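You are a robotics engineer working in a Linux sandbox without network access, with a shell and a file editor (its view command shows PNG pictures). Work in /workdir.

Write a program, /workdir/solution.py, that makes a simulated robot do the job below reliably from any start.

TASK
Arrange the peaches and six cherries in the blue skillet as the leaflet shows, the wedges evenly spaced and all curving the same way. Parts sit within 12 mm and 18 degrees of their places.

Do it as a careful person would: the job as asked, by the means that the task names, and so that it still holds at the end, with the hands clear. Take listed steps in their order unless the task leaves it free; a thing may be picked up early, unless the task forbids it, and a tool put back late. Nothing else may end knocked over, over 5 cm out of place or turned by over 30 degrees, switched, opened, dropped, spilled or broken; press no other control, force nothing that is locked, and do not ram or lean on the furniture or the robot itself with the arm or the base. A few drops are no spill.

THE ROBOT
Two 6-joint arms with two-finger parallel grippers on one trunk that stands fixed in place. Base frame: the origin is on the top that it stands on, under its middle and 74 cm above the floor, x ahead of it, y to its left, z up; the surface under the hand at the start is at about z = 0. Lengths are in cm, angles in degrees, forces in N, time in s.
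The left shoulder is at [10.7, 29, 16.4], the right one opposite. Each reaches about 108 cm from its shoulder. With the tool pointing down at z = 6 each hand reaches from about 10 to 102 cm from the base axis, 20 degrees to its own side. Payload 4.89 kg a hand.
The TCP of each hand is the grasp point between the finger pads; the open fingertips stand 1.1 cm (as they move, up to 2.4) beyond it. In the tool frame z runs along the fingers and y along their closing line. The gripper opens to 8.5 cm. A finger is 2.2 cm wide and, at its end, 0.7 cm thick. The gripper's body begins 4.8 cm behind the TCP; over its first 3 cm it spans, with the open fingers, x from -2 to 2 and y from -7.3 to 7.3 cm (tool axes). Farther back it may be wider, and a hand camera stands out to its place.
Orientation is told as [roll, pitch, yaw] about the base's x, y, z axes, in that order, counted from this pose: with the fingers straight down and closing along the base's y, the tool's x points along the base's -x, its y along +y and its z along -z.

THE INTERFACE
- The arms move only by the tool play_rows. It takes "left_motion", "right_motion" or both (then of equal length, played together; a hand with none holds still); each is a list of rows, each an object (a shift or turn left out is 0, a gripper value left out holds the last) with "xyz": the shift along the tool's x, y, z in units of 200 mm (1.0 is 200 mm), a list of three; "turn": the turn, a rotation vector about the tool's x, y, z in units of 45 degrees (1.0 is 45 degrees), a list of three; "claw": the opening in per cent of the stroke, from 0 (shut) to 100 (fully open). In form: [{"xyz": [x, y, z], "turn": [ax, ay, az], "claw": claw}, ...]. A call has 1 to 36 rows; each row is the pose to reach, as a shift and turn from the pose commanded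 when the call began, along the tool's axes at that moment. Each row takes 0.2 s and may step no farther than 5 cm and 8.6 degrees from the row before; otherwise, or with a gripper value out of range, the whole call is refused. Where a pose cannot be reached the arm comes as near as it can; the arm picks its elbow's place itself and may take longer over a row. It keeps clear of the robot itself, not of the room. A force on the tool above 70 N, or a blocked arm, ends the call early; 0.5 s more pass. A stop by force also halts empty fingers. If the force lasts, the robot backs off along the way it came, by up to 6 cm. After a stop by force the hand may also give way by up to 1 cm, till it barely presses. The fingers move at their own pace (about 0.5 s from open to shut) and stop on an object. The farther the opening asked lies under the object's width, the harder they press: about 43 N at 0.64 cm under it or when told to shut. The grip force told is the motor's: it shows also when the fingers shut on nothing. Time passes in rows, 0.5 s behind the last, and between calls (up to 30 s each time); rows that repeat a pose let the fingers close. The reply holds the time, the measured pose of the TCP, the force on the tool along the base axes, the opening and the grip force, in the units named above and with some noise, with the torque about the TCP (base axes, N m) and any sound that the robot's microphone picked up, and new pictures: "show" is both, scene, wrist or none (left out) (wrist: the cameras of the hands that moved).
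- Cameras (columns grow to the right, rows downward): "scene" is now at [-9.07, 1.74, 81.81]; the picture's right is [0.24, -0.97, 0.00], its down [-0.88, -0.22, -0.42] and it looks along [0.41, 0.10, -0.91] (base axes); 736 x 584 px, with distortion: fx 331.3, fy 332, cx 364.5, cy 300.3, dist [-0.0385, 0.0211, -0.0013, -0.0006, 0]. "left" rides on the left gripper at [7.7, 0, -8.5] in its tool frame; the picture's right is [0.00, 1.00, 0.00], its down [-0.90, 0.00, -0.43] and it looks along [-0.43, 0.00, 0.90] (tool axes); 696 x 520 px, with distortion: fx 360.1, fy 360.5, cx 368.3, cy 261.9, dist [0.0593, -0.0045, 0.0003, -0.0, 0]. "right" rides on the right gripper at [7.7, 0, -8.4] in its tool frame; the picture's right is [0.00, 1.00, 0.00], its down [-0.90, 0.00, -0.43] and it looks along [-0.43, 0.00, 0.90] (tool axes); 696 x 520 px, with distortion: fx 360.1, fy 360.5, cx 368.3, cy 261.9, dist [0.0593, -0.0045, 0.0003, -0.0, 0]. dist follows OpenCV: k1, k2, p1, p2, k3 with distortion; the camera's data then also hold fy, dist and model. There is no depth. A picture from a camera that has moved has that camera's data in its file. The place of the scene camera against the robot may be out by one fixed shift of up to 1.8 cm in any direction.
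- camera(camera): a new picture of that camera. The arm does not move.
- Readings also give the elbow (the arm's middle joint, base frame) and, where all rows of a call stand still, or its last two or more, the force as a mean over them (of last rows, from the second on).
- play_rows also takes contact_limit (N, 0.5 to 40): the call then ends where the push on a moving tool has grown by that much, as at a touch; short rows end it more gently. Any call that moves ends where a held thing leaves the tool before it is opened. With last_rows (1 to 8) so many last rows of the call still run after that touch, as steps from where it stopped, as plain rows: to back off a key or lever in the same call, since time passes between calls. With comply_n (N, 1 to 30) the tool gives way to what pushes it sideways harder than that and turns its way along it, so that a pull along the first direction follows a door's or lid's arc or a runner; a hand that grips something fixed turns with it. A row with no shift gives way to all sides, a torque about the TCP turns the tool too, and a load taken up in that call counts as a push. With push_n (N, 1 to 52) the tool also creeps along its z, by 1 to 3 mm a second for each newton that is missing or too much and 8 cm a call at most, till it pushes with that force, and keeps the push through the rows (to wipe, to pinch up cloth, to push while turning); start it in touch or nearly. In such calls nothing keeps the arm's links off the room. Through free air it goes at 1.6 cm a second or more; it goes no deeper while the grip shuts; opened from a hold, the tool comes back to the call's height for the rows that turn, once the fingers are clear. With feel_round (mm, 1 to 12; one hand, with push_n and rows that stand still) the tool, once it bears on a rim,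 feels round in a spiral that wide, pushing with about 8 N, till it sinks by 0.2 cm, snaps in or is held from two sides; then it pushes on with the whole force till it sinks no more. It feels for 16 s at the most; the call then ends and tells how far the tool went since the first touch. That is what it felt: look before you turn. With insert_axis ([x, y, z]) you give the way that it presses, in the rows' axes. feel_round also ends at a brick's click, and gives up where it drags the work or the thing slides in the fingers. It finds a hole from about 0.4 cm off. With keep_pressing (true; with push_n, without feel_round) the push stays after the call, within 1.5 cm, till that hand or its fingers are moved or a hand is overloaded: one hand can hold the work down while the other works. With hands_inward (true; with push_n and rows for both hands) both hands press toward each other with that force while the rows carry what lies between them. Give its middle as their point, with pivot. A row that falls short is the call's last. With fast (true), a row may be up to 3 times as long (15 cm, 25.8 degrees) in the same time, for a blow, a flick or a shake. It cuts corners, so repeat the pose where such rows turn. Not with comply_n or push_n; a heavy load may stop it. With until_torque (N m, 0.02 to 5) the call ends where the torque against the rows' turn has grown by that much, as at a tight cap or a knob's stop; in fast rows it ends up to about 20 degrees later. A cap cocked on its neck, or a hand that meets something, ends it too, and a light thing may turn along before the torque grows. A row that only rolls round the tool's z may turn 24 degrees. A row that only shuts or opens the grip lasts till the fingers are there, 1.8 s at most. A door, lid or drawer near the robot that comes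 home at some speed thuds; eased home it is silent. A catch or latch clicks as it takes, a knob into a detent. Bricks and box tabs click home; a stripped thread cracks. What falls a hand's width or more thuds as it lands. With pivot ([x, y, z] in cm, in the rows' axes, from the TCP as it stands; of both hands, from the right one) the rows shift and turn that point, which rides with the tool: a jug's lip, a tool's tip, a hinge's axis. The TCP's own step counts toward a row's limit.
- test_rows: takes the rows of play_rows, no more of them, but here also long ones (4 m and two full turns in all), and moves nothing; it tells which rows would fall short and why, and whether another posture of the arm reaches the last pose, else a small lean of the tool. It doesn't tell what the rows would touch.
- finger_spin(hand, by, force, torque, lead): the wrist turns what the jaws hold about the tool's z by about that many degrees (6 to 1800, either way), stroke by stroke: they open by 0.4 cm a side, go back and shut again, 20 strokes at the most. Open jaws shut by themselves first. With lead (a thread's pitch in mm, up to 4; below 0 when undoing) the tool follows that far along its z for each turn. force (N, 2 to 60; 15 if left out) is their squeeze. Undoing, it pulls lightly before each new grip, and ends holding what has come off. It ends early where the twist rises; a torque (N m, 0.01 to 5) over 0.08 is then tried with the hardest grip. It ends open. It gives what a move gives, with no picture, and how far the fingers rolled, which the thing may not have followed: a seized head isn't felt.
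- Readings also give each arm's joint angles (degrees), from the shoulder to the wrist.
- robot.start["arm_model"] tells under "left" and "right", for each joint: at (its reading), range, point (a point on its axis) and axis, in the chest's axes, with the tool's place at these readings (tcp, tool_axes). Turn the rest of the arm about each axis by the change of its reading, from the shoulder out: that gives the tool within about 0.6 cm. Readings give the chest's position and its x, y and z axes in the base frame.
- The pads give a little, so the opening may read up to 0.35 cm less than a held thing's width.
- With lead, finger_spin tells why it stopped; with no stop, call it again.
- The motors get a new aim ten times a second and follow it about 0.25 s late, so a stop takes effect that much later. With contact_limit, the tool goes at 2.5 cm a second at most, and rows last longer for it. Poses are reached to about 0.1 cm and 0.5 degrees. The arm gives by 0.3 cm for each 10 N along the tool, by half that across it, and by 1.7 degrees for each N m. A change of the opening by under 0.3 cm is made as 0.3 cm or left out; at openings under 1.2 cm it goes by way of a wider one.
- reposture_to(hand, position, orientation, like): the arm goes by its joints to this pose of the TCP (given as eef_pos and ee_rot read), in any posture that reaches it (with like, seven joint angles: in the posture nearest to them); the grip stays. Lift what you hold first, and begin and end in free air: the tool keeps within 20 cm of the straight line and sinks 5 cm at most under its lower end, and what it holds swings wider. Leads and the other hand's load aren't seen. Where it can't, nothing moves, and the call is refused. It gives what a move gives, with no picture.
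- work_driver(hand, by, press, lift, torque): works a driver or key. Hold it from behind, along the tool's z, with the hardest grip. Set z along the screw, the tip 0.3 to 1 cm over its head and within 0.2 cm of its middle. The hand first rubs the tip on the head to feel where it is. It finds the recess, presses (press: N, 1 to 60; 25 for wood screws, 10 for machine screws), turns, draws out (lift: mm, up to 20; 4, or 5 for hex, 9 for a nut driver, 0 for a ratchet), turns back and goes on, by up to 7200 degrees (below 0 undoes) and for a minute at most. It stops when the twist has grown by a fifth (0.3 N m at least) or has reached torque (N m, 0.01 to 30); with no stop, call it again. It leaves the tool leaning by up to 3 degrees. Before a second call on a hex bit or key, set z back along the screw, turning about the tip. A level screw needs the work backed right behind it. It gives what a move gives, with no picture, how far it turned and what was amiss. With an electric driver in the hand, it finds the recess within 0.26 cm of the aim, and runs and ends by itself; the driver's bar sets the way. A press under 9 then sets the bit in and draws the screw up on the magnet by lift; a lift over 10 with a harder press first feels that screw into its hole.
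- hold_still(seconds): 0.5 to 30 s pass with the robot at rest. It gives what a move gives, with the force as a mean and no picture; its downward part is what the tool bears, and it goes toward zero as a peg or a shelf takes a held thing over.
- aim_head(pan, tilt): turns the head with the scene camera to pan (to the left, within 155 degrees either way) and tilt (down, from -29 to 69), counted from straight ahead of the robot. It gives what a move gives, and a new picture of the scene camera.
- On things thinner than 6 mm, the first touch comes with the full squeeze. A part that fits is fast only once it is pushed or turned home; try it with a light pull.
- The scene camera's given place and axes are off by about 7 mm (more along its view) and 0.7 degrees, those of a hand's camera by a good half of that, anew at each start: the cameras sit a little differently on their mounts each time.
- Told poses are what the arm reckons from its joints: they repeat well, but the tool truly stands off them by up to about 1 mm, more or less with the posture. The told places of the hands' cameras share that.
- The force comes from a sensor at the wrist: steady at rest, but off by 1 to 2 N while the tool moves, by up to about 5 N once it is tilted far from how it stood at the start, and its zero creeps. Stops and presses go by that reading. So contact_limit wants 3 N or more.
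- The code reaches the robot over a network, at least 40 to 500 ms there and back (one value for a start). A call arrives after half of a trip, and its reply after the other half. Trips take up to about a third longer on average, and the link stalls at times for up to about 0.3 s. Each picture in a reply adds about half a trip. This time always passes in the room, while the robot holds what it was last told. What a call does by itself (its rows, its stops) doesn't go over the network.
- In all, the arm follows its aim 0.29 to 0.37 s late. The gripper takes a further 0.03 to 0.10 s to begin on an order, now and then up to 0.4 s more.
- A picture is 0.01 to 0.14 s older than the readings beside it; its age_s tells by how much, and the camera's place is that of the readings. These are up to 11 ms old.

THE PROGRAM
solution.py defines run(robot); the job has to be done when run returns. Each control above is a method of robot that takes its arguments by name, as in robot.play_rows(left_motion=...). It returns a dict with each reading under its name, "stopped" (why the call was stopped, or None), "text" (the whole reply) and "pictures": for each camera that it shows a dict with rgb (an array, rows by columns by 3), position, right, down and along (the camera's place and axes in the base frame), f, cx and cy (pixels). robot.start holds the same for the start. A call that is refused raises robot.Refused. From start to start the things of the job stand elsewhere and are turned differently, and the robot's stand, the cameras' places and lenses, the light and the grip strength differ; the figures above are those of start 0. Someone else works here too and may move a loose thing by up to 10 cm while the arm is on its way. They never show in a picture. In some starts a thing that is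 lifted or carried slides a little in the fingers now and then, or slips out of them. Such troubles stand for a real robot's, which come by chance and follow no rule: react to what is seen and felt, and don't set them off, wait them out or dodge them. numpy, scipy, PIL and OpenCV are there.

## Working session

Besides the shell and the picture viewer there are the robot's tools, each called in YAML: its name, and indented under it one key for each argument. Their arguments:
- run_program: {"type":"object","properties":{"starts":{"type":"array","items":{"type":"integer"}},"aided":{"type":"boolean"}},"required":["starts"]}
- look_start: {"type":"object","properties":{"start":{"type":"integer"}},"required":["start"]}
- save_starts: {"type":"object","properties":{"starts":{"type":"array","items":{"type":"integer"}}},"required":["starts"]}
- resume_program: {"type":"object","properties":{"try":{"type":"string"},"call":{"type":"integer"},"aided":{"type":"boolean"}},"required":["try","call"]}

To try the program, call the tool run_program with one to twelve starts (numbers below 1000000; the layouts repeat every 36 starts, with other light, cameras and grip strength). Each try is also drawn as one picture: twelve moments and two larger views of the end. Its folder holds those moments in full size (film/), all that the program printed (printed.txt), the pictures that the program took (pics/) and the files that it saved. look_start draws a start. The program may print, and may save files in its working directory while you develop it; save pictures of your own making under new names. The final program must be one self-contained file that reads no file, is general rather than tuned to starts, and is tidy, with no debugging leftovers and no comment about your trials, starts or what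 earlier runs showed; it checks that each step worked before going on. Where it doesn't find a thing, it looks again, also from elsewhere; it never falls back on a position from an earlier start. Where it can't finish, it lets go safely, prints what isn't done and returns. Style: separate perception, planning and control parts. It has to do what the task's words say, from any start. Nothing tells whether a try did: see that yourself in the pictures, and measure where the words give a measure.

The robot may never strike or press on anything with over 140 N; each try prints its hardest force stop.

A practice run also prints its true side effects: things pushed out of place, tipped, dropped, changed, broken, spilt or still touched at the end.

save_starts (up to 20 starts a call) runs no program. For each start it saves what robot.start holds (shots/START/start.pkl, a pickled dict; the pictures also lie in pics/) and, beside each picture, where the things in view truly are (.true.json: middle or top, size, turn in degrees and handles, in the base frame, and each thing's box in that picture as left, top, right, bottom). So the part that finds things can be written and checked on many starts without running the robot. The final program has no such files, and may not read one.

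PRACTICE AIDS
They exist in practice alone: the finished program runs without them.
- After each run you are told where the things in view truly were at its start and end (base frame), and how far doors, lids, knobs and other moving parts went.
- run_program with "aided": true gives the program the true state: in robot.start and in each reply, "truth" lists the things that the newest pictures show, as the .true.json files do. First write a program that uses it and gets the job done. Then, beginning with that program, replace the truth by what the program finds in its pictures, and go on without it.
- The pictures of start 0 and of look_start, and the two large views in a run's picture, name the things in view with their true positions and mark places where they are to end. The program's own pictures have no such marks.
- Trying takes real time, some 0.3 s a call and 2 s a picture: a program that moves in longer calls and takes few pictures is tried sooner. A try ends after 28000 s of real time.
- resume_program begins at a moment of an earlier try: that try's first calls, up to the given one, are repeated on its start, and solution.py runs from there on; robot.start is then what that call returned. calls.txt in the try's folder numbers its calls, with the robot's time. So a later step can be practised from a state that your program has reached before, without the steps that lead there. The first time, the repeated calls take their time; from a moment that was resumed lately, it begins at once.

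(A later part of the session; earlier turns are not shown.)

```bash
cd /workdir; cat src/40_planning.py
```

```text
# ======================================================================================
# Planning
# ======================================================================================

TRAVEL_HEIGHT = 11.0
FINGER_HALF_WIDTH, FINGER_THICKNESS = 1.1, 0.7
OPEN, SHUT = 8.5, 0.0
SHOULDER_BACK = -52.0  # beyond this angle the elbow meets the trunk


# ---------------------------------------------------------------- the arms' reach

class Kinematics:
    """An arm's joints, from the robot's own model of it, in the posture that it starts in."""

    def __init__(self, model, chest):
        moving = [i for i, (low, high) in enumerate(model['range']) if high > low]
        self.zero = np.array(model['at'])[moving]
        self.limits = np.array(model['range'])[moving] + np.outer([5, 5, 6, 5, 5, 5], [1, -1])
        self.limits[1, 0] = max(self.limits[1, 0], SHOULDER_BACK)
        self.points = np.array(model['point'])[moving] + chest
        axes = np.array(model['axis'])[moving]
        self.axes = axes / np.linalg.norm(axes, axis=1)[:, None]
        self.tool = Pose(np.array(model['tcp']) + chest, np.array(model['tool_axes']).T)
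        self.base = self.points[0] * [1, 1, 0]

    def forward(self, joints):
        """The tool's pose, and a point on and the direction of each joint's axis."""
        R, shift, points, axes = np.eye(3), np.zeros(3), [], []
        for point, axis, angle in zip(self.points, self.axes, joints - self.zero):
            point, axis = R @ point + shift, R @ axis
            points.append(point)
            axes.append(axis)
            step = turn(axis, angle)
            R, shift = step @ R, step @ (shift - point) + point
        return Pose(R @ self.tool.p + shift, R @ self.tool.R), np.array(points), np.array(axes)

    def solve(self, pose):
        """The joint angles for a pose, whatever their limits; None if there are none."""
        joints = self.zero.copy()
        joints[0] += wrap(bearing(pose.p - self.base) - bearing(self.tool.p - self.base)) * self.axes[0, 2]
        for _ in range(30):
            now, points, axes = self.forward(joints)
            error = np.r_[pose.p - now.p, 30 * (now.back - pose.back)]
            if np.linalg.norm(error) < 0.05:
                roll = pose.R[:, 0] @ now.R[:, :2]
                joints[-1] = wrap(joints[-1] + bearing(roll) * np.sign(axes[-1] @ now.R[:, 2]))
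                return joints
            jacobian = np.vstack([np.cross(axes, now.p - points).T, 30 * np.cross(axes, -now.back).T])[:, :-1]
            step = np.degrees(np.linalg.solve(jacobian.T @ jacobian + np.eye(5), jacobian.T @ error))
            joints[:-1] += step * min(1, 30 / np.abs(step).max())
        return None

    def leeway(self, pose, gap=WEDGE.open_gap):
        """About how far the hand is from the end of a joint or from its own shoulder; below zero beyond."""
        joints = self.solve(pose)
        if joints is None:
            return -10.0
        to_ends = np.minimum(joints - self.limits[:, 0], self.limits[:, 1] - joints).min()
        column, shoulder = self.forward(joints)[1][:2]
        housing = np.vstack([np.linspace(column, column + 1.1 * (shoulder - column), 4), self.base + UP * 7])
        return min(to_ends / 2, clearance(pose, gap, housing) - 8.0)

    def leeway_down_to(self, pose):
        return min(self.leeway(pose), self.leeway(hover(pose)))

    def outward(self, point):
        return bearing(point - self.base)

    def eased(self, pose, gap=WEDGE.open_gap):
        """The pose, shifted away from the arm's base if that gives the hand the leeway that it lacks."""
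        shifted = (pose.shifted(distance * heading(self.outward(pose.p))) for distance in range(0, 15, 3))
        return next((other for other in shifted if self.leeway(other, gap) > 1), pose)

    def between(self, a, b):
        """Poses on a straight line from a to b that spin the way round that the wrist allows."""
        from_joints, to_joints = self.solve(a), self.solve(b)
        spin = wrap(b.spin - a.spin)
        if from_joints is not None and to_joints is not None:
            change = (to_joints - from_joints) * np.sign(self.axes[:, 2])
            spin += 360 * round((change[0] + change[-1] - spin) / 360)
        count = max(1, math.ceil(abs(spin) / 40), math.ceil(apart(a.p, b.p) / 12))
        poses = []
        for share in np.arange(1, count + 1) / count:
            back = a.back + (b.back - a.back) * share
            axes = tipping(back / np.linalg.norm(back)) @ tool_axes(a.spin + spin * share)
            poses.append(Pose(a.p + (b.p - a.p) * share, axes))
        return poses

    def route(self, a, b, height):
        """A way from a to b that goes up, across at a height, and down. It keeps off the arm's shoulder."""
        across = [hover(a, height), *self.between(hover(a, height), hover(b, height))]
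        return [hover(a), *map(self.eased, [hover(a), *across, hover(b)]), hover(b), b]


def hover(pose, height=TRAVEL_HEIGHT):
    return pose.raised(max(0.0, height - pose.p[2]))


# ---------------------------------------------------------------- the hand's shape

def fingertip(gap):
    """How far the fingertips stand beyond the TCP at this opening; they swing on links."""
    link = 5.715
    return 2.4 - link + math.sqrt(link ** 2 - (gap / 2 - 0.5) ** 2)


def hand_boxes(gap):
    """The half of the hand at +y, as boxes (least x, y, z, most x, y, z) in the tool's axes."""
    pad, tip, side = gap / 2, fingertip(gap), FINGER_HALF_WIDTH
    return np.array([[-side, pad, tip - 0.8, side, pad + FINGER_THICKNESS, tip],
                     [-side, pad, tip - 4.4, side, pad + 1.3, tip - 0.8],
                     [-1.4, pad, tip - 7.0, 1.4, pad + 3.1, tip - 4.4],
                     [-2.0, -1, -10.0, 2.0, 6.2 + 0.13 * gap, -5.6],
                     [-4.5, -1, -30.0, 4.5, 4.5, -8.0],
                     [4.0, -1, -12.5, 10.2, 2.5, -7.0]])


def clearance(pose, gap, points):
    """The least distance from the hand to these points; below zero where they lie inside it."""
    local = (points - pose.p) @ pose.R
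    local[:, 1] = np.abs(local[:, 1])
    boxes = hand_boxes(gap)[:, None]
    beyond = np.maximum(boxes[..., :3] - local, local - boxes[..., 3:])
    distances = np.linalg.norm(np.maximum(beyond, 0), axis=-1) + np.minimum(beyond.max(axis=-1), 0)
    return distances.min(initial=10.0)


def standing(point, R, gap):
    """The pose in which the fingertips stand on either side of a point, the lowest corner level with it."""
    middle = point - R[:, 2] * fingertip(gap)
    return Pose(np.append(middle[:2], point[2] - fingertip_corners(R, gap)[:, 2].min()), R)


def fingertip_corners(R, gap):
    """The eight corners of the two fingertips, from the TCP."""
    return np.array([[x, side * (gap / 2 + y), fingertip(gap)] for x in (-FINGER_HALF_WIDTH, FINGER_HALF_WIDTH)
                     for side in (-1, 1) for y in (0, FINGER_THICKNESS)]) @ R.T


# ---------------------------------------------------------------- what is in the way

class Obstacles:
    """Points on all that a hand must keep off. The leaflet is taken to lean back from right behind the dishes."""

    def __init__(self, world):
        centre, handle = world.skillet.centre, heading(world.skillet.handle)
        wall = [centre + around(120) * radius + UP * height for radius, height in
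                ((CARAMEL_RADIUS, 1.3), (12.6, 2.9), (13.2, RIM_HEIGHT + 0.3),
                 (RIM_RADIUS + RIM_WIDTH, RIM_HEIGHT + 0.3), (RIM_RADIUS, 2.5))]
        grip = [centre + np.outer(np.arange(RIM_RADIUS, HANDLE_REACH, 0.8), handle) + np.cross(UP, handle) * side
                + UP * height for side in (-1.6, 0, 1.6) for height in (2.5, HANDLE_TOP)]
        rims = [along_outline(tray + 0.5 * np.sign(tray.mean(axis=0) - tray), 0.6) + UP * (TRAY_RIM_HEIGHT - 0.1)
                for tray in world.trays]
        self.dishes = np.vstack(wall + grip + rims)
        self.pieces = {piece: piece.points for piece in world.pieces}
        far_side = world.far_side()
        self.leaflet = np.vstack([far_side + X_AXIS * (0.5 + 0.38 * height) + UP * height for height in range(2, 27, 3)])

    def near(self, point, moved, within=14):
        """The points near a place, but for those of the piece that is being moved."""
        points = np.vstack([self.dishes] + [surface for piece, surface in self.pieces.items() if piece is not moved])
        return points[np.hypot(*(points - point)[:, :2].T) < within]

    def room_for(self, piece, moved):
        """How far a piece would lie from all else, up to 5 cm; below zero where it would overlap something."""
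        points, outline = self.near(piece.at, moved, within=8), convex_outline(piece.points)
        points = points[(points[:, 2] > piece.at[2] + 0.1) & (points[:, 2] < piece.points[:, 2].max() + 0.5)]
        normals = outward_normals(outline)
        return (points @ normals.T - np.sum(outline * normals, axis=1)).max(axis=1).min(initial=5.0)

    def entangled(self, piece, moved):
        """Whether a piece is seen to lie askew, or must do so since it overlaps something."""
        return piece.askew or self.room_for(piece, moved) < -0.25

    def cost(self, poses, gap, moved):
        """How tight it gets for the hand at these poses; infinite if it does not fit."""
        points = self.near(poses[len(poses) // 2].p, moved)
        room = min(clearance(pose, gap, points) for pose in poses)
        room_behind = min(clearance(pose, gap, self.leaflet) for pose in poses[::max(1, len(poses) - 1)])
        if min(room, room_behind) < -0.3:
            return math.inf
        return 3 * max(0.0, 0.7 - room) + 10 * max(0.0, -room) + max(0.0, 1 - room_behind)


# ---------------------------------------------------------------- grasps

@dataclass(frozen=True)
class Hold:
    """How the jaws stand to a piece. Their spin and the bearing of their tilt count from its yaw."""
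    spin: float
    tilt: float
    toward: float
    cost: float = 0.0


WEDGE_HOLDS = [Hold(0, 26, 90), Hold(180, 26, 90, cost=0.3)]
ROUND_HOLDS = [Hold(0, tilt, 0, cost=tilt / 15) for tilt in (0, 10, 20, 30, 38)]


def grasp_pose(piece, hold, gap):
    """The pose in which the jaws, at this opening, stand round a piece.

    A wedge would squirt out of upright jaws, so they lean toward its back, with the lower
    fingertip on the floor. Round fruit is taken at its widest.
    """
    R = tool_axes(piece.yaw + hold.spin, hold.tilt, piece.yaw + hold.toward)
    if piece.kind is WEDGE:
        return standing(piece.at + 0.3 * heading(piece.yaw + 90), R, gap)
    height, depth = (2.2, 1.0) if piece.kind is HALF else (0.9, 0.45)
    tilt = math.radians(hold.tilt)
    depth = min(depth, (height - 0.15 - FINGER_HALF_WIDTH * math.sin(tilt)) / math.cos(tilt))
    return Pose(piece.at + UP * height - R[:, 2] * (fingertip(piece.kind.held_gap) - depth), R)


@dataclass(eq=False)
class Stance:
    """A way to stand the jaws round a piece or its place, turned as `piece` is."""
    piece: Piece
    hold: Hold
    pose: Pose
    cost: float

    @property
    def set_down(self):
        """The pose in which the jaws, holding a piece, have it just over this place."""
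        return grasp_pose(self.piece, self.hold, self.piece.kind.held_gap).raised(0.2 if self.piece.kind is WEDGE else 0.05)


def holds_for(piece):
    return WEDGE_HOLDS if piece.kind is WEDGE else ROUND_HOLDS


def horn_pose(wedge, R, height, gap):
    """The pose in which the jaws span a wedge from horn to horn, with the fingertips' lowest corner at a height."""
    middle = wedge.horns.mean(axis=0)
    return Pose(middle + R[:, 2] * (height - fingertip_corners(R, gap)[:, 2].min() - middle[2]) / R[2, 2], R)


# ---------------------------------------------------------------- strokes with the fingertips

SWIVEL_TILT, SWIVEL_LAG, SWIVEL_STEP = 18, 28, 42
PECK_LENGTH, PECK_RISE = 1.2, 0.45
HORN_OPEN, HORN_SNUG, HORN_HELD = 7.2, 5.95, 5.5


@dataclass(eq=False)
class Stroke:
    """The poses that take the fingertips against a piece, and how the piece should lie afterwards.

    The jaws are wider by `slack` on their way down and up.
    """
    poses: list
    gap: float
    outcome: Piece
    slack: float = 0.0
    cost: float = 0.0

    @property
    def key_poses(self):
        return self.poses[0], self.poses[len(self.poses) // 2], self.poses[-1]


@dataclass(frozen=True)
class Pusher:
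    """How the fingers are set for a push. With a spin of 0 they go side by side, else one leads by the gap."""
    gap: float
    spin: float
    slack: float = 0.0
    cost: float = 0.0


BLADE, FORK, RAKE = Pusher(SHUT, 90), Pusher(1.4, 0, slack=0.6), Pusher(3.6, 90, cost=0.5)


@dataclass(frozen=True)
class Push:
    """A way to push a piece without turning it, toward a bearing that counts from its yaw."""
    toward: float
    effort: float
    pushers: tuple = BLADE, FORK
    heights: tuple = 0.15, 0.45, 0.85  # the highest passes over a tray's rim
    worth_of_leaning_ahead: float = 0.0


ROUND_PUSHES = [Push(toward, effort=0.4) for toward in range(0, 360, 30)]
WEDGE_PUSHES = [Push(-90, 0.4, (BLADE, FORK, RAKE)), Push(90, 0.6, (BLADE, FORK, RAKE)),
                *(Push(horn, 1.1, (FORK,), (0.15, 0.45), worth_of_leaning_ahead=3.5) for horn in (16, 164))]


def push_stroke(piece, outcome, push, pusher, R, height):
    """A push by fingers that are set as R. It goes in rising pecks, so that they do not jam on a sloping face."""
    ahead = heading(piece.yaw + push.toward)
    start = standing(piece.at + UP * height + ahead * pusher.gap / 2 * (pusher is RAKE), R, pusher.gap)
    for _ in range(20):
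        room = clearance(start, pusher.gap + pusher.slack, piece.points)
        if room > 0.3:
            break
        start = start.shifted(ahead * min(-0.1, room - 0.3))
    else:
        return None
    shift = (outcome.at - piece.at) * [1, 1, 0]
    poses = [start]
    for part in np.linspace(0, shift, 1 + math.ceil(np.linalg.norm(shift) / PECK_LENGTH))[1:]:
        poses += [start.shifted(part + 0.6 * ahead + UP * PECK_RISE), start.shifted(part)]
    unseen = ahead @ R[:, 0] < -0.5
    leaning = 10 * (1 - start.back[2]) - push.worth_of_leaning_ahead * start.back @ ahead
    return Stroke(poses, pusher.gap, outcome, pusher.slack, cost=pusher.cost + leaning + 0.7 * unseen + height)


def swivel_stroke(wedge, angle, lean, spin):
    """The jaws stand loosely round a wedge and turn it where it lies; it lags behind them.

    The hand leans toward the horn that moves away from the wedge's back, or by `lean` more toward the back.
    """
    sense, roll = np.sign(angle), SWIVEL_TILT * math.sin(math.radians(lean))
    gap, middle = 2.7 - 0.029 * roll, [0.4 * sense, 0.1 + 0.008 * roll, 0.15]
    poses = [standing(wedge.at + turn(UP, yaw) @ middle, tool_axes(yaw + spin, SWIVEL_TILT, yaw + 90 + sense * (90 - lean)), gap)
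             for yaw in wedge.yaw + np.linspace(0, angle + sense * SWIVEL_LAG, 11)]
    return Stroke(poses, gap, replace(wedge, yaw=wedge.yaw + angle), slack=1.0)


def slide_stroke(wedge, outcome, spin, offset):
    """The upright jaws pinch a wedge's horns lightly and slide it along. They stand toward its back by an offset."""
    gap, poses = HORN_SNUG * math.cos(math.radians(wedge.pitch)), []
    for share in np.linspace(0, 1, 5):
        yaw = wedge.yaw + share * (outcome.yaw - wedge.yaw)
        at = wedge.at + share * (outcome.at - wedge.at) * [1, 1, 0] + offset * heading(yaw + 90)
        poses.append(horn_pose(replace(wedge, at=at, yaw=yaw), tool_axes(yaw + spin), at[2] + 0.1, gap))
    return Stroke(poses, gap, outcome, slack=1.1, cost=abs(offset))


def lean_to_lay_flat(wedge, R):
    """How far jaws that hold a wedge's horns, set as R, should lean toward its back to lay it down; and the roll left.

    They can lean farther if the camera is on their upper side.
    """
    back = heading(wedge.yaw + 90)
    wanted = wedge.roll + math.degrees(math.atan2(-R[:, 2] @ back, -R[2, 2]))
    lean = np.clip(wanted, *((-55, 35) if R[:, 0] @ back > 0 else (-35, 55)))
    return lean, abs(wanted - lean)


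# ---------------------------------------------------------------- choices

class Planner:
    """Chooses grasps and strokes for one arm. `can_go` asks the robot whether the arm gets through some poses."""

    def __init__(self, world, kinematics, can_go):
        self.world, self.kinematics, self.can_go = world, kinematics, can_go
        self.obstacles = Obstacles(world)
        self.wedge_holds = WEDGE_HOLDS
        self.checked = {}

    def in_reach(self, poses, leeway=-0.7):
        return all(self.kinematics.leeway_down_to(pose) > leeway for pose in poses) and self.can_go(poses)

    def view(self, point, height, spin):
        """An upright pose about over a point, spun as near as can be to the spin asked; or None."""
        for lift, change in product((0, 5, 10), sorted(range(-180, 180, 20), key=abs)):
            pose = self.kinematics.eased(Pose(np.append(point[:2], height + lift), tool_axes(spin + change)), OPEN)
            if clearance(pose, OPEN, self.obstacles.leaflet) > 0 and self.in_reach([pose], leeway=1):
                return pose
        return None

    # ------------------------------------------------------------ taking and setting down

    def stances(self, piece, hold, gap, moved, yaw_slack=(0,)):
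        """The stances with this hold that fit, the best first. Round fruit may be taken from any side."""
        if piece.kind is WEDGE:
            options = [(replace(piece, yaw=piece.yaw + slack), abs(slack) / 3) for slack in yaw_slack]
        else:
            outward = self.kinematics.outward(piece.at)
            options = [(replace(piece, yaw=outward + spin), abs(spin) / 300) for spin in range(-180, 180, 15)]
        found = []
        for turned, extra in options:
            pose = grasp_pose(turned, hold, gap)
            found.append(Stance(turned, hold, pose, extra + self.obstacles.cost([pose], gap, moved)))
        return sorted((stance for stance in found if stance.cost < math.inf), key=lambda stance: stance.cost)

    def first_in_reach(self, stances, leeway=-0.7):
        """The first stance that the arm gets to with a little to spare, both downward and toward its base."""
        def margins(pose):
            return [pose, pose.raised(-0.7), pose.shifted(-0.5 * heading(self.kinematics.outward(pose.p)))]

        return next((stance for stance in stances if self.in_reach(margins(stance.pose), leeway)), None)

    def pick_stance(self, piece, hold):
        if (piece, hold) not in self.checked:
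            stances = [] if self.obstacles.entangled(piece, piece) else self.stances(piece, hold, piece.kind.open_gap, piece)
            self.checked[piece, hold] = self.first_in_reach([stance for stance in stances if stance.cost < 3.7], leeway=0.0)
        return self.checked[piece, hold]

    def place_stance(self, place, hold, moved):
        if self.obstacles.room_for(place, moved) < -0.1:
            return None
        return self.first_in_reach(self.stances(place, hold, place.kind.release_gap, moved, (0, -3, 3, -6, 6)))

    def aim_at(self, places):
        """Count only on those holds of a wedge with which one of these places can be served."""
        self.wedge_holds = [hold for hold in WEDGE_HOLDS if any(
            place.kind is WEDGE and self.place_stance(place, hold, None) for place in places)] or WEDGE_HOLDS

    def order(self, places, unfilled, pieces):
        """The unfilled places, each with the pieces to try for it, in the order to serve them.

        A piece that lies on a place goes there. Next come the places that allow only one hold,
        while there is still a choice of pieces. Places and pieces far from the arm's base go first.
        """
        pieces = sorted(pieces, key=lambda piece: -apart(piece.at, self.kinematics.base))
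        ranked = []
        for index in unfilled:
            place = places[index]
            lying_there = [piece for piece in pieces if apart(piece.at, place.at) < 2.5]
            holds = sum(self.kinematics.leeway_down_to(stance.pose) > 0 for hold in WEDGE_HOLDS if place.kind is WEDGE
                        for stance in self.stances(place, hold, WEDGE.release_gap, None))
            rank = not lying_there, holds, -apart(place.at, self.kinematics.base)
            ranked.append((rank, index, lying_there or pieces))
        return [(index, pieces) for _, index, pieces in sorted(ranked, key=lambda entry: entry[0])]

    def transfer(self, pieces, place):
        """The piece to bring to a place, with the stances to take it and to set it down; None if there is none."""
        for piece in pieces:
            best, least = None, math.inf
            for hold in holds_for(piece):
                pick = hold.cost < least and self.pick_stance(piece, hold)
                put = pick and self.place_stance(place, hold, piece)
                if put and hold.cost + pick.cost + put.cost < least:
                    best, least = (piece, pick, put), hold.cost + pick.cost + put.cost
            if best:
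                return best
        return None

    def free_places(self, piece, room, also_in_skillet=False):
        """Places on the trays where a piece would lie flat with so much room and be easy to take, the best first."""
        spots = []
        for spot in level_grid(WORKTOP, 0, 1.5).reshape(-1, 3):
            if self.world.on_a_dish(spot, -3.5) and (also_in_skillet or not self.world.in_skillet(spot)):
                nearest = min((apart(point, spot) for point in self.obstacles.near(spot, piece, 6)), default=6)
                spots.append((nearest - apart(spot, piece.at) / 30, spot + UP * self.world.floor_at(spot)))
        spots = [spot for _, spot in sorted(spots, key=lambda entry: -entry[0]) if self.kinematics.leeway(
            Pose(spot + UP * 3, tool_axes(0, 20, self.kinematics.outward(spot)))) > 0]
        swings = sorted(range(-180, 180, 30), key=abs) if piece.kind is WEDGE else (0,)
        places = (Piece(piece.kind, spot, piece.yaw + swing) for spot, swing in product(spots[:40], swings))
        return (place for place in places
                if self.obstacles.room_for(place, piece) > room and self.shortfall(place, piece) < 0.7)

    def parking(self, piece):
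        """The stances to take a piece and to set it down on a tray; or None."""
        picks = [pick for hold in holds_for(piece) if (pick := self.pick_stance(piece, hold))]
        if not picks:
            return None
        pick = min(picks, key=lambda pick: pick.cost + pick.hold.cost)
        for place in self.free_places(piece, room=0.5):
            if put := self.first_in_reach(self.stances(place, pick.hold, piece.kind.open_gap, piece), leeway=0.5):
                return pick, put
        return None

    def horn_grasp(self, wedge):
        """The best way to stand the jaws round the horns of a wedge that lies askew; or None."""
        floor = max(self.world.floor_at(horn) for horn in wedge.horns)
        leans = [(0, 0)] + [(20, wedge.yaw + toward) for toward in range(0, 360, 45)]
        grasps = []
        for spin, lean, height in product((-90, 90), leans, (0.15, 0.5, 0.9, 1.4, 2.2)):
            pose = horn_pose(wedge, tool_axes(wedge.yaw + spin, *lean), floor + height, HORN_HELD)
            depth = fingertip(HORN_HELD) - max((wedge.horns - pose.p) @ pose.R[:, 2])
            if depth > 0.3:
                cost = max(0.0, 1.2 - depth) + lean[0] / 50 + max(0.0, lean_to_lay_flat(wedge, pose.R)[1] - 35) / 25
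                grasps.append(Stroke([pose], HORN_HELD, wedge, HORN_OPEN - HORN_HELD, cost + height / 5))
        return self.easiest(grasps, wedge)

    def turnover(self, wedge):
        """The ways to take a wedge that lies askew by its horns, and to lay it flat where it has room; or None."""
        pick = self.horn_grasp(wedge)
        if pick is None:
            return None
        axes = pick.poses[0].R
        spin = 90 * np.sign(wrap(pick.poses[0].spin - wedge.yaw))
        for lean, room in product(lean_to_lay_flat(wedge, axes)[0] * np.array([1, 0.7]), (1.5, 0.7)):
            for place in islice(self.free_places(wedge, room, also_in_skillet=True), 60):
                pose = standing(place.at + UP * 0.15, tool_axes(place.yaw + spin, lean, place.yaw + 90), HORN_HELD)
                if put := self.easiest([replace(pick, poses=[pose], outcome=place, cost=2.0)], wedge):
                    return pick, put
        return None

    # ------------------------------------------------------------ turning and pushing

    def after(self, piece, shift, angle=0):
        """How a piece should lie once it has been moved along the floor: a boat stays one, all else lies flat."""
        at = piece.at * [1, 1, 0] + shift
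        lie = piece if piece.is_boat else Piece(piece.kind, at)
        return replace(lie, at=at + UP * self.world.floor_at(at), yaw=piece.yaw + angle)

    def shortfall(self, piece, moved):
        """How much the best grasp of a piece lacks in reach and in room."""
        lying, gap = self.after(piece, 0), piece.kind.open_gap
        if piece.is_boat:
            gap = HORN_OPEN
            poses = [horn_pose(lying, tool_axes(piece.yaw + spin), lying.at[2] + 0.5, gap) for spin in (-90, 90)]
        elif piece.kind is WEDGE:
            poses = [grasp_pose(lying, hold, gap) for hold in self.wedge_holds]
        else:
            outward = self.kinematics.outward(piece.at)
            poses = [grasp_pose(replace(lying, yaw=outward + spin), ROUND_HOLDS[2], gap) for spin in range(-90, 90, 30)]
        near, lacks = self.obstacles.near(piece.at, moved), []
        for pose in poses:
            room = min(clearance(pose, gap, near), clearance(pose, gap, self.obstacles.leaflet))
            lacks.append(2 * max(0.0, 0.4 - room) + max(0.0, 1.5 - self.kinematics.leeway_down_to(pose)))
        crowding = max(0.0, 1.5 - self.obstacles.room_for(lying, moved))
        return min(lacks) + 0.3 * crowding + self.obstacles.entangled(piece, moved)

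    def easiest(self, strokes, moved):
        """Of these strokes, the one with the most room that the arm can make; or None."""
        costs = {}
        for stroke in filter(None, strokes):
            cost = stroke.cost + self.obstacles.cost(stroke.poses[:1], stroke.gap + stroke.slack, moved)
            if cost < 4.5:
                cost = max(cost, stroke.cost + self.obstacles.cost(stroke.poses, stroke.gap, moved))
            if cost < 4.5:
                costs[stroke] = cost
        reachable = (stroke for stroke in sorted(costs, key=costs.get)
                     if all(self.kinematics.leeway(pose) > 0.3 for pose in stroke.key_poses))
        return next((stroke for stroke in islice(reachable, 6) if self.in_reach(stroke.key_poses, 0.0)), None)

    def swivels(self, wedge, sense):
        """Ever wider turns of a wedge: how it would lie, the effort, and the strokes that begin the turn."""
        for angle in range(20, 190, 10):
            step = sense * angle / math.ceil(angle / SWIVEL_STEP)
            strokes = starmap(partial(swivel_stroke, wedge, step), product((0, 30, 60, 90), (0, 180)))
            yield self.after(wedge, 0, sense * angle), 0.2 + angle / 100, strokes

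    def slides(self, wedge, step, angle):
        """Ever longer slides of a wedge, each by a further step and angle: how it would lie, the effort, the strokes."""
        for count in range(1 + wedge.askew, 7):
            outcome = self.after(wedge, count * step, count * angle)
            strokes = starmap(partial(slide_stroke, wedge, outcome), product((-90, 90), (0, 0.45, 0.85, -0.5)))
            yield outcome, 0.2 + 0.07 * count, strokes

    def pushes(self, piece, push):
        """Ever longer pushes of a piece: how it would lie, the effort, and the strokes that do it."""
        outward = self.kinematics.outward(piece.at)
        leans = [(0, outward)] + [(tilt, outward + toward) for tilt in (18, 35) for toward in range(0, 360, 45)]

        def strokes(outcome):
            for pusher, spin, lean, height in product(push.pushers, (0, 180), leans, push.heights):
                R = tool_axes(piece.yaw + push.toward + pusher.spin + spin, *lean)
                if pusher.gap * abs(R[2, 1]) < 0.6:
                    yield push_stroke(piece, outcome, push, pusher, R, height)

        for length in range(1 + piece.askew, 9):
            outcome = self.after(piece, length * heading(piece.yaw + push.toward))
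            yield outcome, push.effort + 0.07 * length, strokes(outcome)

    def shift(self, piece, least_gain):
        """The stroke that does most to make a piece fit to be taken, if it gains so much; or None."""
        ways = [self.pushes(piece, push) for push in (WEDGE_PUSHES if piece.kind is WEDGE else ROUND_PUSHES)]
        if piece.kind is WEDGE:
            ways += [self.slides(piece, step, 0) for step in around(12)]
            ways += [self.slides(piece, np.zeros(3), angle) for angle in (-15, 15)]
            if piece.is_boat or not self.obstacles.entangled(piece, piece):
                ways += [self.swivels(piece, sense) for sense in (-1, 1)]
        enough = self.shortfall(piece, piece) - least_gain
        snug = min(-0.2, self.obstacles.room_for(piece, piece) - 0.1)
        options = []
        for way in ways:
            for outcome, effort, strokes in way:
                if self.obstacles.room_for(outcome, piece) < snug:
                    break
                if (shortfall := self.shortfall(outcome, piece)) < enough:
                    options.append((shortfall + effort, strokes))
        options.sort(key=lambda option: option[0])
        return next(filter(None, (self.easiest(strokes, piece) for _, strokes in options)), None)
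```

```bash
cd /workdir; cat src/50_control.py src/60_job.py
```

```text
# ======================================================================================
# Control
# ======================================================================================

class Trouble(Exception):
    """A step did not go as planned, so that the worktop has to be looked over again."""


def spaced(start, way, step):
    """The way cut into steps that are short enough for one row each."""
    steps = []
    for goal in way:
        if steps and mismatch(start, goal) < 0.01:
            continue
        swing = Rotation.from_matrix(start.R.T @ goal.R).as_rotvec(degrees=True)
        count = max(1, math.ceil(np.linalg.norm(goal.p - start.p) / step), math.ceil(np.linalg.norm(swing) / 8))
        steps += [Pose(start.p + (goal.p - start.p) * share,
                       start.R @ Rotation.from_rotvec(swing * share, degrees=True).as_matrix())
                  for share in np.arange(1, count + 1) / count]
        start = goal
    return steps


class Arm:
    """One arm with its gripper and its camera."""

    MOST_ROWS = 36
    HEIGHTS = TRAVEL_HEIGHT, 18, 26

    def __init__(self, robot, side):
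        self.robot, self.side = robot, side
        self.kinematics = Kinematics(robot.start['arm_model'][side], np.array(robot.start['chest position']))
        self.rest = Pose(self.kinematics.base + [31, 6 if side == 'left' else -6, 33], tool_axes(0))
        self.misfit, self.white = None, None
        self.load, self.taken_at, self.release_gap = None, None, OPEN
        self.tried = []
        self.read(robot.start)
        self.aim = self.pose

    def read(self, reply):
        axes = Rotation.from_euler('xyz', reply[self.side + '_ee_rot'], degrees=True).as_matrix() @ TOOL_DOWN
        self.pose = Pose(np.array(reply[self.side + '_eef_pos'], float), axes)
        self.gap, self.grip = reply[self.side + '_finger_gap'], reply[self.side + '_gripper_force']

    def look(self):
        data = self.robot.camera(camera=self.side)['pictures'][self.side]
        hand = self.pose.p + fingertip_corners(self.pose.R, self.gap + 0.6)
        if self.load:
            hand = np.vstack([hand + self.pose.R @ [side, 0, 1] for side in (-3, 3)])
        picture = Picture(data, self.misfit, self.white, hand)
        self.white = picture.white
        return picture

    # ------------------------------------------------------------ moving

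    def rows(self, poses, gap=None):
        """The poses as rows. Their turns run on past half a turn, as the way through them does."""
        to_tool, rows, before = self.aim.R.T, [], np.zeros(3)
        for pose in poses:
            swing = Rotation.from_matrix(to_tool @ pose.R).as_rotvec(degrees=True)
            if np.linalg.norm(swing - before) > 180:
                swing -= 360 * swing / max(np.linalg.norm(swing), 1e-9)
            before = swing
            rows.append({'xyz': (to_tool @ (pose.p - self.aim.p) / 20).tolist(), 'turn': (swing / 45).tolist()})
            if gap is not None:
                rows[-1]['claw'] = 100 * gap / OPEN
        return {self.side + '_motion': rows}

    def play(self, poses, gap=None, **options):
        """One call of the robot. Returns why it stopped early, or None."""
        try:
            reply = self.robot.play_rows(**self.rows(poses, gap), **options)
        except self.robot.Refused as refusal:
            raise Trouble(f'a move was refused ({refusal})') from refusal
        self.read(reply)
        arrived = not reply['stopped'] and mismatch(self.pose, poses[-1]) < 0.6
        self.aim = poses[-1] if arrived else self.pose
        return reply['stopped']

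    def move(self, way, gap=None, step=4.5, contact=None):
        """Go through these poses. Returns False if the contact force was met before the end."""
        steps = spaced(self.aim, way, step)
        options = {} if contact is None else {'contact_limit': contact}
        for _ in range(12):
            batch = steps[:self.MOST_ROWS]
            stopped = self.play(batch, gap, **options)
            if self.load and not self.holds(self.load):
                lost, self.load = self.load, None
                raise Trouble(f'the {lost.name} slipped out of the jaws')
            if not stopped:
                done = len(batch)
            elif 'left the tool' in stopped:
                done = int(np.argmin([mismatch(self.aim, pose) for pose in batch]))
            elif contact and 'as much as was asked' in stopped:
                return False
            else:
                raise Trouble(stopped)
            if done == len(steps):
                return True
            steps = spaced(self.aim, steps[done:], step + 0.01)
        raise Trouble(f'the {self.side} arm keeps being stopped')

    def short_rows(self, way):
        """The numbers of the poses on a way that the robot says it would not reach."""
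        try:
            listed = re.search(r'fall short: row ([\d, ]+)', self.robot.test_rows(**self.rows(way))['text'])
        except self.robot.Refused:
            return [len(way)]
        return [int(number) for number in re.findall(r'\d+', listed.group(1))] if listed else []

    def can_go(self, poses):
        """Whether the robot says that the arm gets down to and through these poses, not yet tried twice in vain."""
        if sum(mismatch(poses[0], other) < 0.8 for other in self.tried) > 1:
            return False
        *across, above, _ = self.kinematics.route(self.aim, poses[0], self.HEIGHTS[-1])
        return max(self.short_rows([*across, above, poses[0].raised(4), *poses]), default=0) <= len(across)

    def travel(self, pose, gap=None):
        """Go to a pose by the lowest way that is clear. The jaws narrow on setting out, but widen on arrival."""
        widen = gap is not None and gap > self.gap + 1.5
        for height in self.HEIGHTS:
            way = self.kinematics.route(self.aim, pose, height)
            if not self.short_rows(way):
                break
        self.move(way, None if widen else gap)
        if widen or mismatch(self.pose, pose) > 0.6:
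            self.move([pose], gap)
        if mismatch(self.pose, pose) > 0.6:
            raise Trouble(f'the {self.side} arm fell short')

    def rise(self):
        """Go straight up to the height of travel, gently at first."""
        lifts = [lift for lift in (0.5, 1.4, 2.5) if self.aim.p[2] + lift < TRAVEL_HEIGHT]
        self.move([self.aim.raised(lift) for lift in lifts] + [hover(self.aim)])

    def descend(self, pose):
        """Come down on a pose, feeling for anything in the way. Returns how far above it the hand stops."""
        self.move([hover(pose, self.aim.p[2] - 1), pose.raised(2.4), *(pose.raised(0.4 * n) for n in range(5, -1, -1))],
                  contact=3.5)
        return self.aim.p[2] - pose.p[2]

    # ------------------------------------------------------------ handling fruit

    def jaws(self, gap):
        self.play([self.aim], gap)

    def holds(self, kind):
        return self.grip > 1.0 and self.gap > kind.asked_gap + 0.03

    def close_on(self, stance):
        """Close the jaws round a piece. Returns False as soon as it does not feel as it should.

        At a wedge the jaws feel for the floor first, and stay just above it while they narrow.
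        """
        kind = stance.piece.kind
        if kind is WEDGE:
            self.move([stance.pose.raised(-0.7)], step=0.1, contact=3)
            floor = self.aim.p[2] - stance.pose.p[2]
            if floor > 0.12:
                return False
            for gaps in ((kind.open_gap,), (2.3,), (kind.near_gap, kind.held_gap)):
                self.move([grasp_pose(stance.piece, stance.hold, gap).raised(floor + 0.15) for gap in gaps], gaps[0])
                if self.grip > 1.5:
                    return False
        else:
            self.jaws(kind.near_gap)
        self.jaws(kind.asked_gap)
        return self.holds(kind)

    def take(self, stance):
        """Take a piece, starting above it with open jaws."""
        kind = stance.piece.kind
        if self.descend(stance.pose.raised(0.4 if kind is WEDGE else 0)) > 0.25:
            raise Trouble(f'a finger met something at the {kind.name}')
        if not self.close_on(stance):
            self.move([self.aim.raised(0.3)], kind.open_gap)
            raise Trouble(f'the jaws did not get the {kind.name}')
        self.lift(kind, kind.release_gap)

    def take_by_horns(self, pose):
        """Take a wedge that lies askew, starting above it with open jaws. They close till they feel it."""
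        self.lower_fingertips(pose)
        for gap in np.arange(6.3, 5.0, -0.3):
            self.jaws(gap)
            if self.grip > 3.5:
                break
        if not self.holds(WEDGE):
            self.jaws(HORN_OPEN)
            raise Trouble('the jaws did not get the horns of the peach wedge')
        self.lift(WEDGE, HORN_OPEN)

    def lift(self, kind, release_gap):
        self.load, self.taken_at, self.release_gap = kind, self.aim, release_gap
        self.rise()

    def put(self, pose, wherever_it_lands=False):
        """Set the held piece down, starting above its place. Returns False if something is in the way."""
        down = self.descend(pose) < 0.9 or wherever_it_lands
        if down:
            self.load = None
            self.jaws(self.release_gap)
        self.rise()
        return down

    def unload(self):
        """Put back what the hand holds, and come up."""
        if self.load:
            self.travel(hover(self.taken_at))
            self.put(self.taken_at, wherever_it_lands=True)
        self.rise()

    def lower_fingertips(self, pose):
        """Come down to a pose, or as near as a low edge under a fingertip allows. Returns the height left."""
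        self.tried.append(pose)
        early = self.descend(pose.raised(0.2))
        if early > 1.0:
            raise Trouble('a fingertip met something on its way down')
        height = early + 0.35 if early > 0.05 else 0.0
        self.move([pose.raised(height)])
        return height

    def stroke(self, stroke):
        """Make a stroke lightly, starting above it."""
        height = self.lower_fingertips(stroke.poses[0])
        first, *rest = [pose.raised(height) for pose in stroke.poses]
        if stroke.slack:
            self.jaws(stroke.gap)
        if not self.move(rest, step=0.4, contact=4):
            self.move(spaced(self.aim, [first], 0.5)[:1])
        if stroke.slack:
            self.move([self.aim.raised(0.35)], stroke.gap + stroke.slack)
        self.rise()


# ======================================================================================
# The job
# ======================================================================================

SAME, AIMED, ALLOWED = (0.45, 8.0), (0.6, 9.0), (1.0, 15.0)  # how far off and how far turned a piece may lie
CLOSE_VIEWS = (7, 0, 0), (-4, 8, 0), (-4, -8, 0)  # the hand's places from a point, ahead and to the left
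MOST_MOVES, MOST_TROUBLES = 150, 30


class NoView(Trouble):
    """A hand cannot get over a place to look at it."""


class Impasse(Trouble):
    """A trouble that trying again is unlikely to mend."""


def fits(piece, place, tolerance):
    distance, angle = tolerance
    turned = abs(wrap(piece.yaw - place.yaw)) if place.kind is WEDGE else 0
    return piece.kind is place.kind and apart(piece.at, place.at) <= distance and turned <= angle


class Job:
    def __init__(self, robot):
        self.robot = robot
        self.left, self.right = Arm(robot, 'left'), Arm(robot, 'right')
        self.busy = [self.left, self.right]
        self.world = None
        self.tries = Counter()
        self.examined, self.mishaps = [], []
        self.steps_done, self.inspected = 0, False

    # ------------------------------------------------------------ taking turns

    def clear_hands(self, but=None):
        for arm in [arm for arm in self.busy if arm is not but]:
            arm.move([hover(arm.aim, arm.rest.p[2])])
            arm.travel(arm.rest)
            self.busy.remove(arm)

    def use(self, arm):
        """A planner for this arm, with the other one out of its way."""
        self.clear_hands(but=arm)
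        self.busy = [arm]
        return Planner(self.world, arm.kinematics, arm.can_go)

    def arm_at(self, point):
        return self.left if point[1] > self.world.skillet.centre[1] else self.right

    # ------------------------------------------------------------ looking

    def view(self, arm, point, height, spin=None):
        pose = self.use(arm).view(point, height, arm.aim.spin if spin is None else spin)
        if pose is None:
            raise NoView(f'the {arm.side} hand finds no place to look from')
        arm.travel(pose, None if arm.load else OPEN)
        return arm.look()

    def two_views(self, arm, point, spin):
        """Two pictures of a place from side by side, the nearer one first."""
        sides = sorted((point + side * heading(spin + 90) for side in (-5, 5)), key=lambda side: apart(side, arm.aim.p))
        return [self.view(arm, side, 26, spin) for side in sides]

    def note_pieces(self, pictures):
        """Take in what the pictures show. A piece that could not be taken twice over cannot lie as it seems to."""
        self.world.pieces = [replace(piece, askew=True) if sum(apart(piece.at, spot) < 0.7 for spot in self.mishaps) > 1
                             else piece for piece in find_pieces(pictures, self.world)]

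    def examine(self, arm, point):
        """See from three sides and from near by how the fruit lies about a point."""
        outward = arm.kinematics.outward(point)
        spin = outward + 180 * (abs(wrap(arm.aim.spin - outward)) > 90)
        with suppress(NoView):
            self.note_pieces([self.view(arm, point + turn(UP, spin) @ offset, 16, spin) for offset in CLOSE_VIEWS])
        self.examined += [piece for piece in self.world.pieces if apart(piece.at, point) < 6]

    def is_examined(self, piece):
        return piece.kind is not WEDGE or any(
            fits(piece, other, SAME) and piece.askew == other.askew for other in self.examined)

    def look_again(self, arm, piece, tolerance):
        """The piece as the hand over it sees it now. It has to lie as it was thought to."""
        now = follow(arm.look(), self.world, piece)
        self.world.pieces.remove(piece)
        if now is None or not fits(now, piece, tolerance):
            raise Trouble(f'the {piece.kind.name} does not lie as it should')
        self.world.pieces.append(now)
        return now

    def find_dishes(self):
        """The skillet and the trays as the head sees them, looking other ways while one is missing."""
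        self.clear_hands()
        worlds = []
        for pan, tilt in ((0, 65), (20, 60), (-20, 60), (0, 50)):
            picture = Picture(self.robot.aim_head(pan=pan, tilt=tilt)['pictures']['scene'])
            centre = spot_skillet(picture)
            handle = None if centre is None else find_handle(picture, centre)
            if handle is not None:
                worlds.append(World(Skillet(centre, handle), find_trays(picture)))
                if len(worlds[-1].trays) > 1:
                    break
        if not worlds:
            raise Impasse('the skillet is not to be seen')
        return max(worlds, key=lambda world: len(world.trays))

    def measure_skillet(self, arm):
        skillet = self.world.skillet
        pictures = self.two_views(arm, skillet.centre, skillet.handle + 90)
        rough = spot_skillet(pictures[0])
        centres = [] if rough is None else [fit_rim(picture, rough, 2.0) for picture in pictures]
        if not centres or any(centre is None for centre in centres):
            raise Trouble('the skillet is not where it was')
        centre = np.mean(centres, axis=0)
        if arm.misfit is None:
            views = pictures + [self.view(arm, centre, 16, arm.aim.spin + 120) for _ in range(2)]
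            arm.misfit, centre = calibrate(views, centre)
            pictures = [Picture(picture.data, arm.misfit, arm.white, picture.hand) for picture in pictures]
        handles = [handle for picture in pictures if (handle := find_handle(picture, centre)) is not None]
        handle = bearing(sum(map(heading, handles))) if handles else skillet.handle
        if apart(centre, skillet.centre) > 0.4:
            self.world.pieces = [piece for piece in self.world.pieces if not self.world.in_skillet(piece.at)]
        self.world.skillet = Skillet(centre, handle)
        self.note_pieces(pictures)
        self.inspected = True

    def measure_tray(self, arm, index):
        for _ in range(3):
            tray = self.world.trays[index]
            middle = tray.mean(axis=0)
            short_side = min(tray[1] - tray[0], tray[2] - tray[1], key=np.linalg.norm)
            pictures = self.two_views(arm, middle, bearing(short_side * np.sign(short_side[0])))
            seen = min(find_trays(pictures[0]), key=lambda other: apart(other.mean(axis=0), middle), default=tray)
            self.world.trays[index] = seen
            if apart(seen.mean(axis=0), middle) < 3.5:
                break
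        self.note_pieces(pictures)

    def look_over(self, arm):
        """Measure the skillet and the trays on this arm's side, with the fruit in and near them."""
        self.measure_skillet(arm)
        for index, tray in enumerate(self.world.trays):
            if self.arm_at(tray.mean(axis=0)) is arm:
                with suppress(NoView):
                    self.measure_tray(arm, index)

    def survey(self):
        self.world = self.find_dishes()
        for arm in (self.left, self.right):
            self.look_over(arm)
        if not self.tries:
            self.examined = [piece for piece in self.world.pieces if not piece.askew]

    def search(self, kind):
        """Look all round the dishes until one more piece of a kind turns up."""
        def count():
            return sum(piece.kind is kind for piece in self.world.pieces)

        known, centre = count(), self.world.skillet.centre
        spots = []
        for spot in [*centre + around(4) * 15, *along_outline(self.world.dishes_outline(), 3), centre]:
            if all(apart(spot, other) > 13 for other in spots):
                spots.append(spot)
        while spots and count() <= known:
            spots.sort(key=lambda spot: -apart(spot, self.busy[0].aim.p))
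            spot = spots.pop()
            with suppress(NoView):
                self.note_pieces(self.two_views(self.arm_at(spot), spot, bearing(centre - spot)))
        if count() <= known:
            raise Impasse(f'a {kind.name} is missing')

    # ------------------------------------------------------------ moving fruit

    def fetch(self, arm, piece, stance):
        """Take a piece up, after a last look at it."""
        arm.travel(hover(stance.pose), piece.kind.open_gap)
        self.mishaps.append(piece.at)
        now = self.look_again(arm, piece, SAME if piece.kind is WEDGE else ALLOWED)
        swing = wrap(now.yaw - piece.yaw) if piece.kind is WEDGE else 0
        seen = replace(stance.piece, at=now.at, yaw=stance.piece.yaw + swing)
        arm.take(replace(stance, piece=seen, pose=grasp_pose(seen, stance.hold, piece.kind.open_gap)))
        self.forget(now)

    def forget(self, piece):
        """Forget a piece that has left its spot, and the mishaps there."""
        self.world.pieces.remove(piece)
        self.mishaps = [spot for spot in self.mishaps if apart(spot, piece.at) > 1.5]

    def deliver(self, arm, stance, step, index):
        """Set the held piece down on a place, making sure that the skillet has not moved."""
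        for attempt in range(3):
            place = self.world.pattern()[step][index]
            if attempt and (stance := self.use(arm).place_stance(place, stance.hold, None)) is None:
                raise Trouble(f'there is no room for the {place.kind.name}')
            arm.travel(hover(stance.pose))
            centre = fit_rim(arm.look(), self.world.skillet.centre, 0.8)
            unmoved = centre is not None and apart(centre, self.world.skillet.centre) < 0.4
            if (unmoved or attempt) and arm.put(stance.set_down, wherever_it_lands=attempt > 0):
                self.tries[step, index] += 1
                self.world.pieces.append(stance.piece)
                self.examined.append(self.look_again(arm, stance.piece, AIMED if place.kind is WEDGE else ALLOWED))
                return
            self.measure_skillet(arm)

    def bring(self, arm, step, unfilled, pieces):
        """Bring one of these pieces to one of a step's places, if any can be brought."""
        planner, places = self.use(arm), self.world.pattern()[step]
        ready = [piece for piece in pieces if not piece.askew and piece.kind is places[0].kind]
        for index, choice in planner.order(places, unfilled, ready) if ready else []:
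            transfer = planner.transfer(choice, places[index])
            if transfer:
                piece, pick, put = transfer
                self.fetch(arm, piece, pick)
                self.deliver(arm, put, step, index)
                return True
        return False

    def park(self, arm, piece):
        """Carry a piece to a spot where it has room, if that can be done."""
        plan = self.use(arm).parking(piece)
        if plan:
            pick, put = plan
            self.fetch(arm, piece, pick)
            self.set_aside(arm, put.set_down, put.piece)
        return bool(plan)

    def turn_over(self, arm, wedge):
        """Lift a wedge that lies askew by its horns and lay it flat where it has room, if that can be done."""
        plan = self.use(arm).turnover(wedge)
        if plan:
            pick, put = plan
            arm.travel(hover(pick.poses[0]), HORN_OPEN)
            arm.take_by_horns(pick.poses[0])
            self.forget(wedge)
            self.set_aside(arm, put.poses[0], put.outcome)
        return bool(plan)

    def set_aside(self, arm, pose, outcome):
        arm.travel(hover(pose))
        arm.put(pose, wherever_it_lands=True)
        self.world.pieces.append(outcome)
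        self.examine(arm, outcome.at)

    def work_on(self, arm, piece, stroke):
        """Make a stroke on a piece, if there is one, and see what came of it."""
        if stroke is None:
            return False
        arm.travel(hover(stroke.poses[0]), stroke.gap + stroke.slack)
        self.mishaps.append(piece.at)
        now = piece if piece.askew else self.look_again(arm, piece, AIMED)
        arm.stroke(replace(stroke, poses=[pose.shifted(now.at - piece.at) for pose in stroke.poses]))
        self.forget(now)
        self.world.pieces.append(stroke.outcome)
        self.examine(arm, (now.at + 2 * stroke.outcome.at) / 3)
        return True

    def free(self, arm, pieces, places):
        """Do something for one of these pieces, none of which can be brought to one of the places as it lies."""
        planner = self.use(arm)
        planner.aim_at(places)
        for piece in sorted(pieces, key=lambda piece: planner.shortfall(piece, piece)):
            if (piece.kind is WEDGE and piece.askew and self.turn_over(arm, piece)
                    or self.world.in_skillet(piece.at) and self.park(arm, piece)
                    or self.work_on(arm, piece, planner.shift(piece, least_gain=0.3))):
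                return True
        return False

    def make_room(self, arm, piece, place):
        """Take away a neighbour that bars the way to a piece or to its place, or else shift the piece."""
        planner = self.use(arm)
        barred = place if any(planner.pick_stance(piece, hold) for hold in holds_for(piece)) else piece
        neighbours = [other for other in self.world.pieces
                      if other is not piece and other.kind is not HALF and apart(other.at, barred.at) < 8]
        return (any(self.park(arm, other) for other in sorted(neighbours, key=lambda other: apart(other.at, barred.at)))
                or self.work_on(arm, piece, planner.shift(piece, least_gain=-1.0)))

    # ------------------------------------------------------------ the steps of the leaflet

    def sort_out(self):
        """The indices of the places that are not filled, step by step, and the pieces that lie in no place."""
        unfilled, loose = [], list(self.world.pieces)
        for step, places in enumerate(self.world.pattern()):
            unfilled.append([])
            for index, place in enumerate(places):
                tolerance = AIMED if step >= self.steps_done and self.tries[step, index] < 2 else ALLOWED
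                settled = next((piece for piece in loose if not piece.askew and fits(piece, place, tolerance)), None)
                if settled:
                    loose.remove(settled)
                else:
                    unfilled[step].append(index)
        return unfilled, loose

    def advance(self, step, unfilled, loose):
        """Do one thing toward filling a step's places. Fruit astray in the skillet is seen to first."""
        place, *_ = places = [self.world.pattern()[step][index] for index in unfilled]
        astray = [piece for piece in loose if self.world.in_skillet(piece.at)]
        wanted = [piece for piece in loose if piece.kind is place.kind]
        pieces = astray or [piece for piece in wanted if self.world.on_a_dish(piece.at)] or wanted
        if not pieces:
            return self.search(place.kind)
        first = self.busy[0] if astray else self.arm_at(pieces[0].at)
        doubtful = next((piece for piece in pieces if not self.is_examined(piece)), None)
        if doubtful:
            return self.examine(first, doubtful.at)
        arms = sorted((self.left, self.right), key=lambda arm: arm is not first)
        if not (any(self.bring(arm, step, unfilled, pieces) or self.free(arm, pieces, places) for arm in arms)
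                or any(self.make_room(arm, pieces[0], place) for arm in arms)):
            raise Impasse(f'there is no way to bring a {place.kind.name}')

    def go_on(self):
        """Make the next move. A step counts as done once a fresh look has shown it so."""
        unfilled, loose = self.sort_out()
        step = next((step for step, indices in enumerate(unfilled) if indices), len(unfilled))
        if (step > self.steps_done or step == len(unfilled)) and not self.inspected:
            self.measure_skillet(self.busy[0])
        elif step == len(unfilled):
            return False
        else:
            self.steps_done = max(self.steps_done, step)
            try:
                self.advance(step, unfilled[step], loose)
            finally:
                self.inspected = False
        return True

    def take_stock(self):
        """Free the hands and see how things lie: from near by if that will do, else from scratch."""
        for arm in self.busy:
            arm.unload()
        if self.world and len(self.busy) == 1 and self.left.misfit is not None and self.right.misfit is not None:
            with suppress(Trouble):
                return self.look_over(self.busy[0])
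        self.survey()

    def arrange(self):
        troubles, troubled = Counter(), True
        for _ in range(MOST_MOVES):
            try:
                if troubled:
                    self.take_stock()
                troubled = False
                if not self.go_on():
                    return
            except Trouble as trouble:
                print(f'Trouble: {trouble}.')
                troubled = True
                troubles[str(trouble)] += 1
                if sum(troubles.values()) > MOST_TROUBLES or troubles[str(trouble)] > 2 and isinstance(trouble, Impasse):
                    return

    def finish(self):
        """Let go, take the hands clear, and say what is not done."""
        with suppress(Trouble):
            for arm in self.busy:
                arm.unload()
        with suppress(Trouble):
            self.clear_hands()
        if self.world is None:
            print('Not done: the skillet was not found, so no fruit was laid.')
            return
        self.steps_done = len(self.world.pattern())
        missing = [f'{len(indices)} of {len(places)} places for a {places[0].kind.name} are not filled'
                   for indices, places in zip(self.sort_out()[0], self.world.pattern()) if indices]
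        print('Not done: ' + '; '.join(missing) + '.' if missing else 'The fruit lies as the leaflet shows.')


def run(robot):
    job = Job(robot)
    try:
        job.arrange()
    finally:
        job.finish()
```

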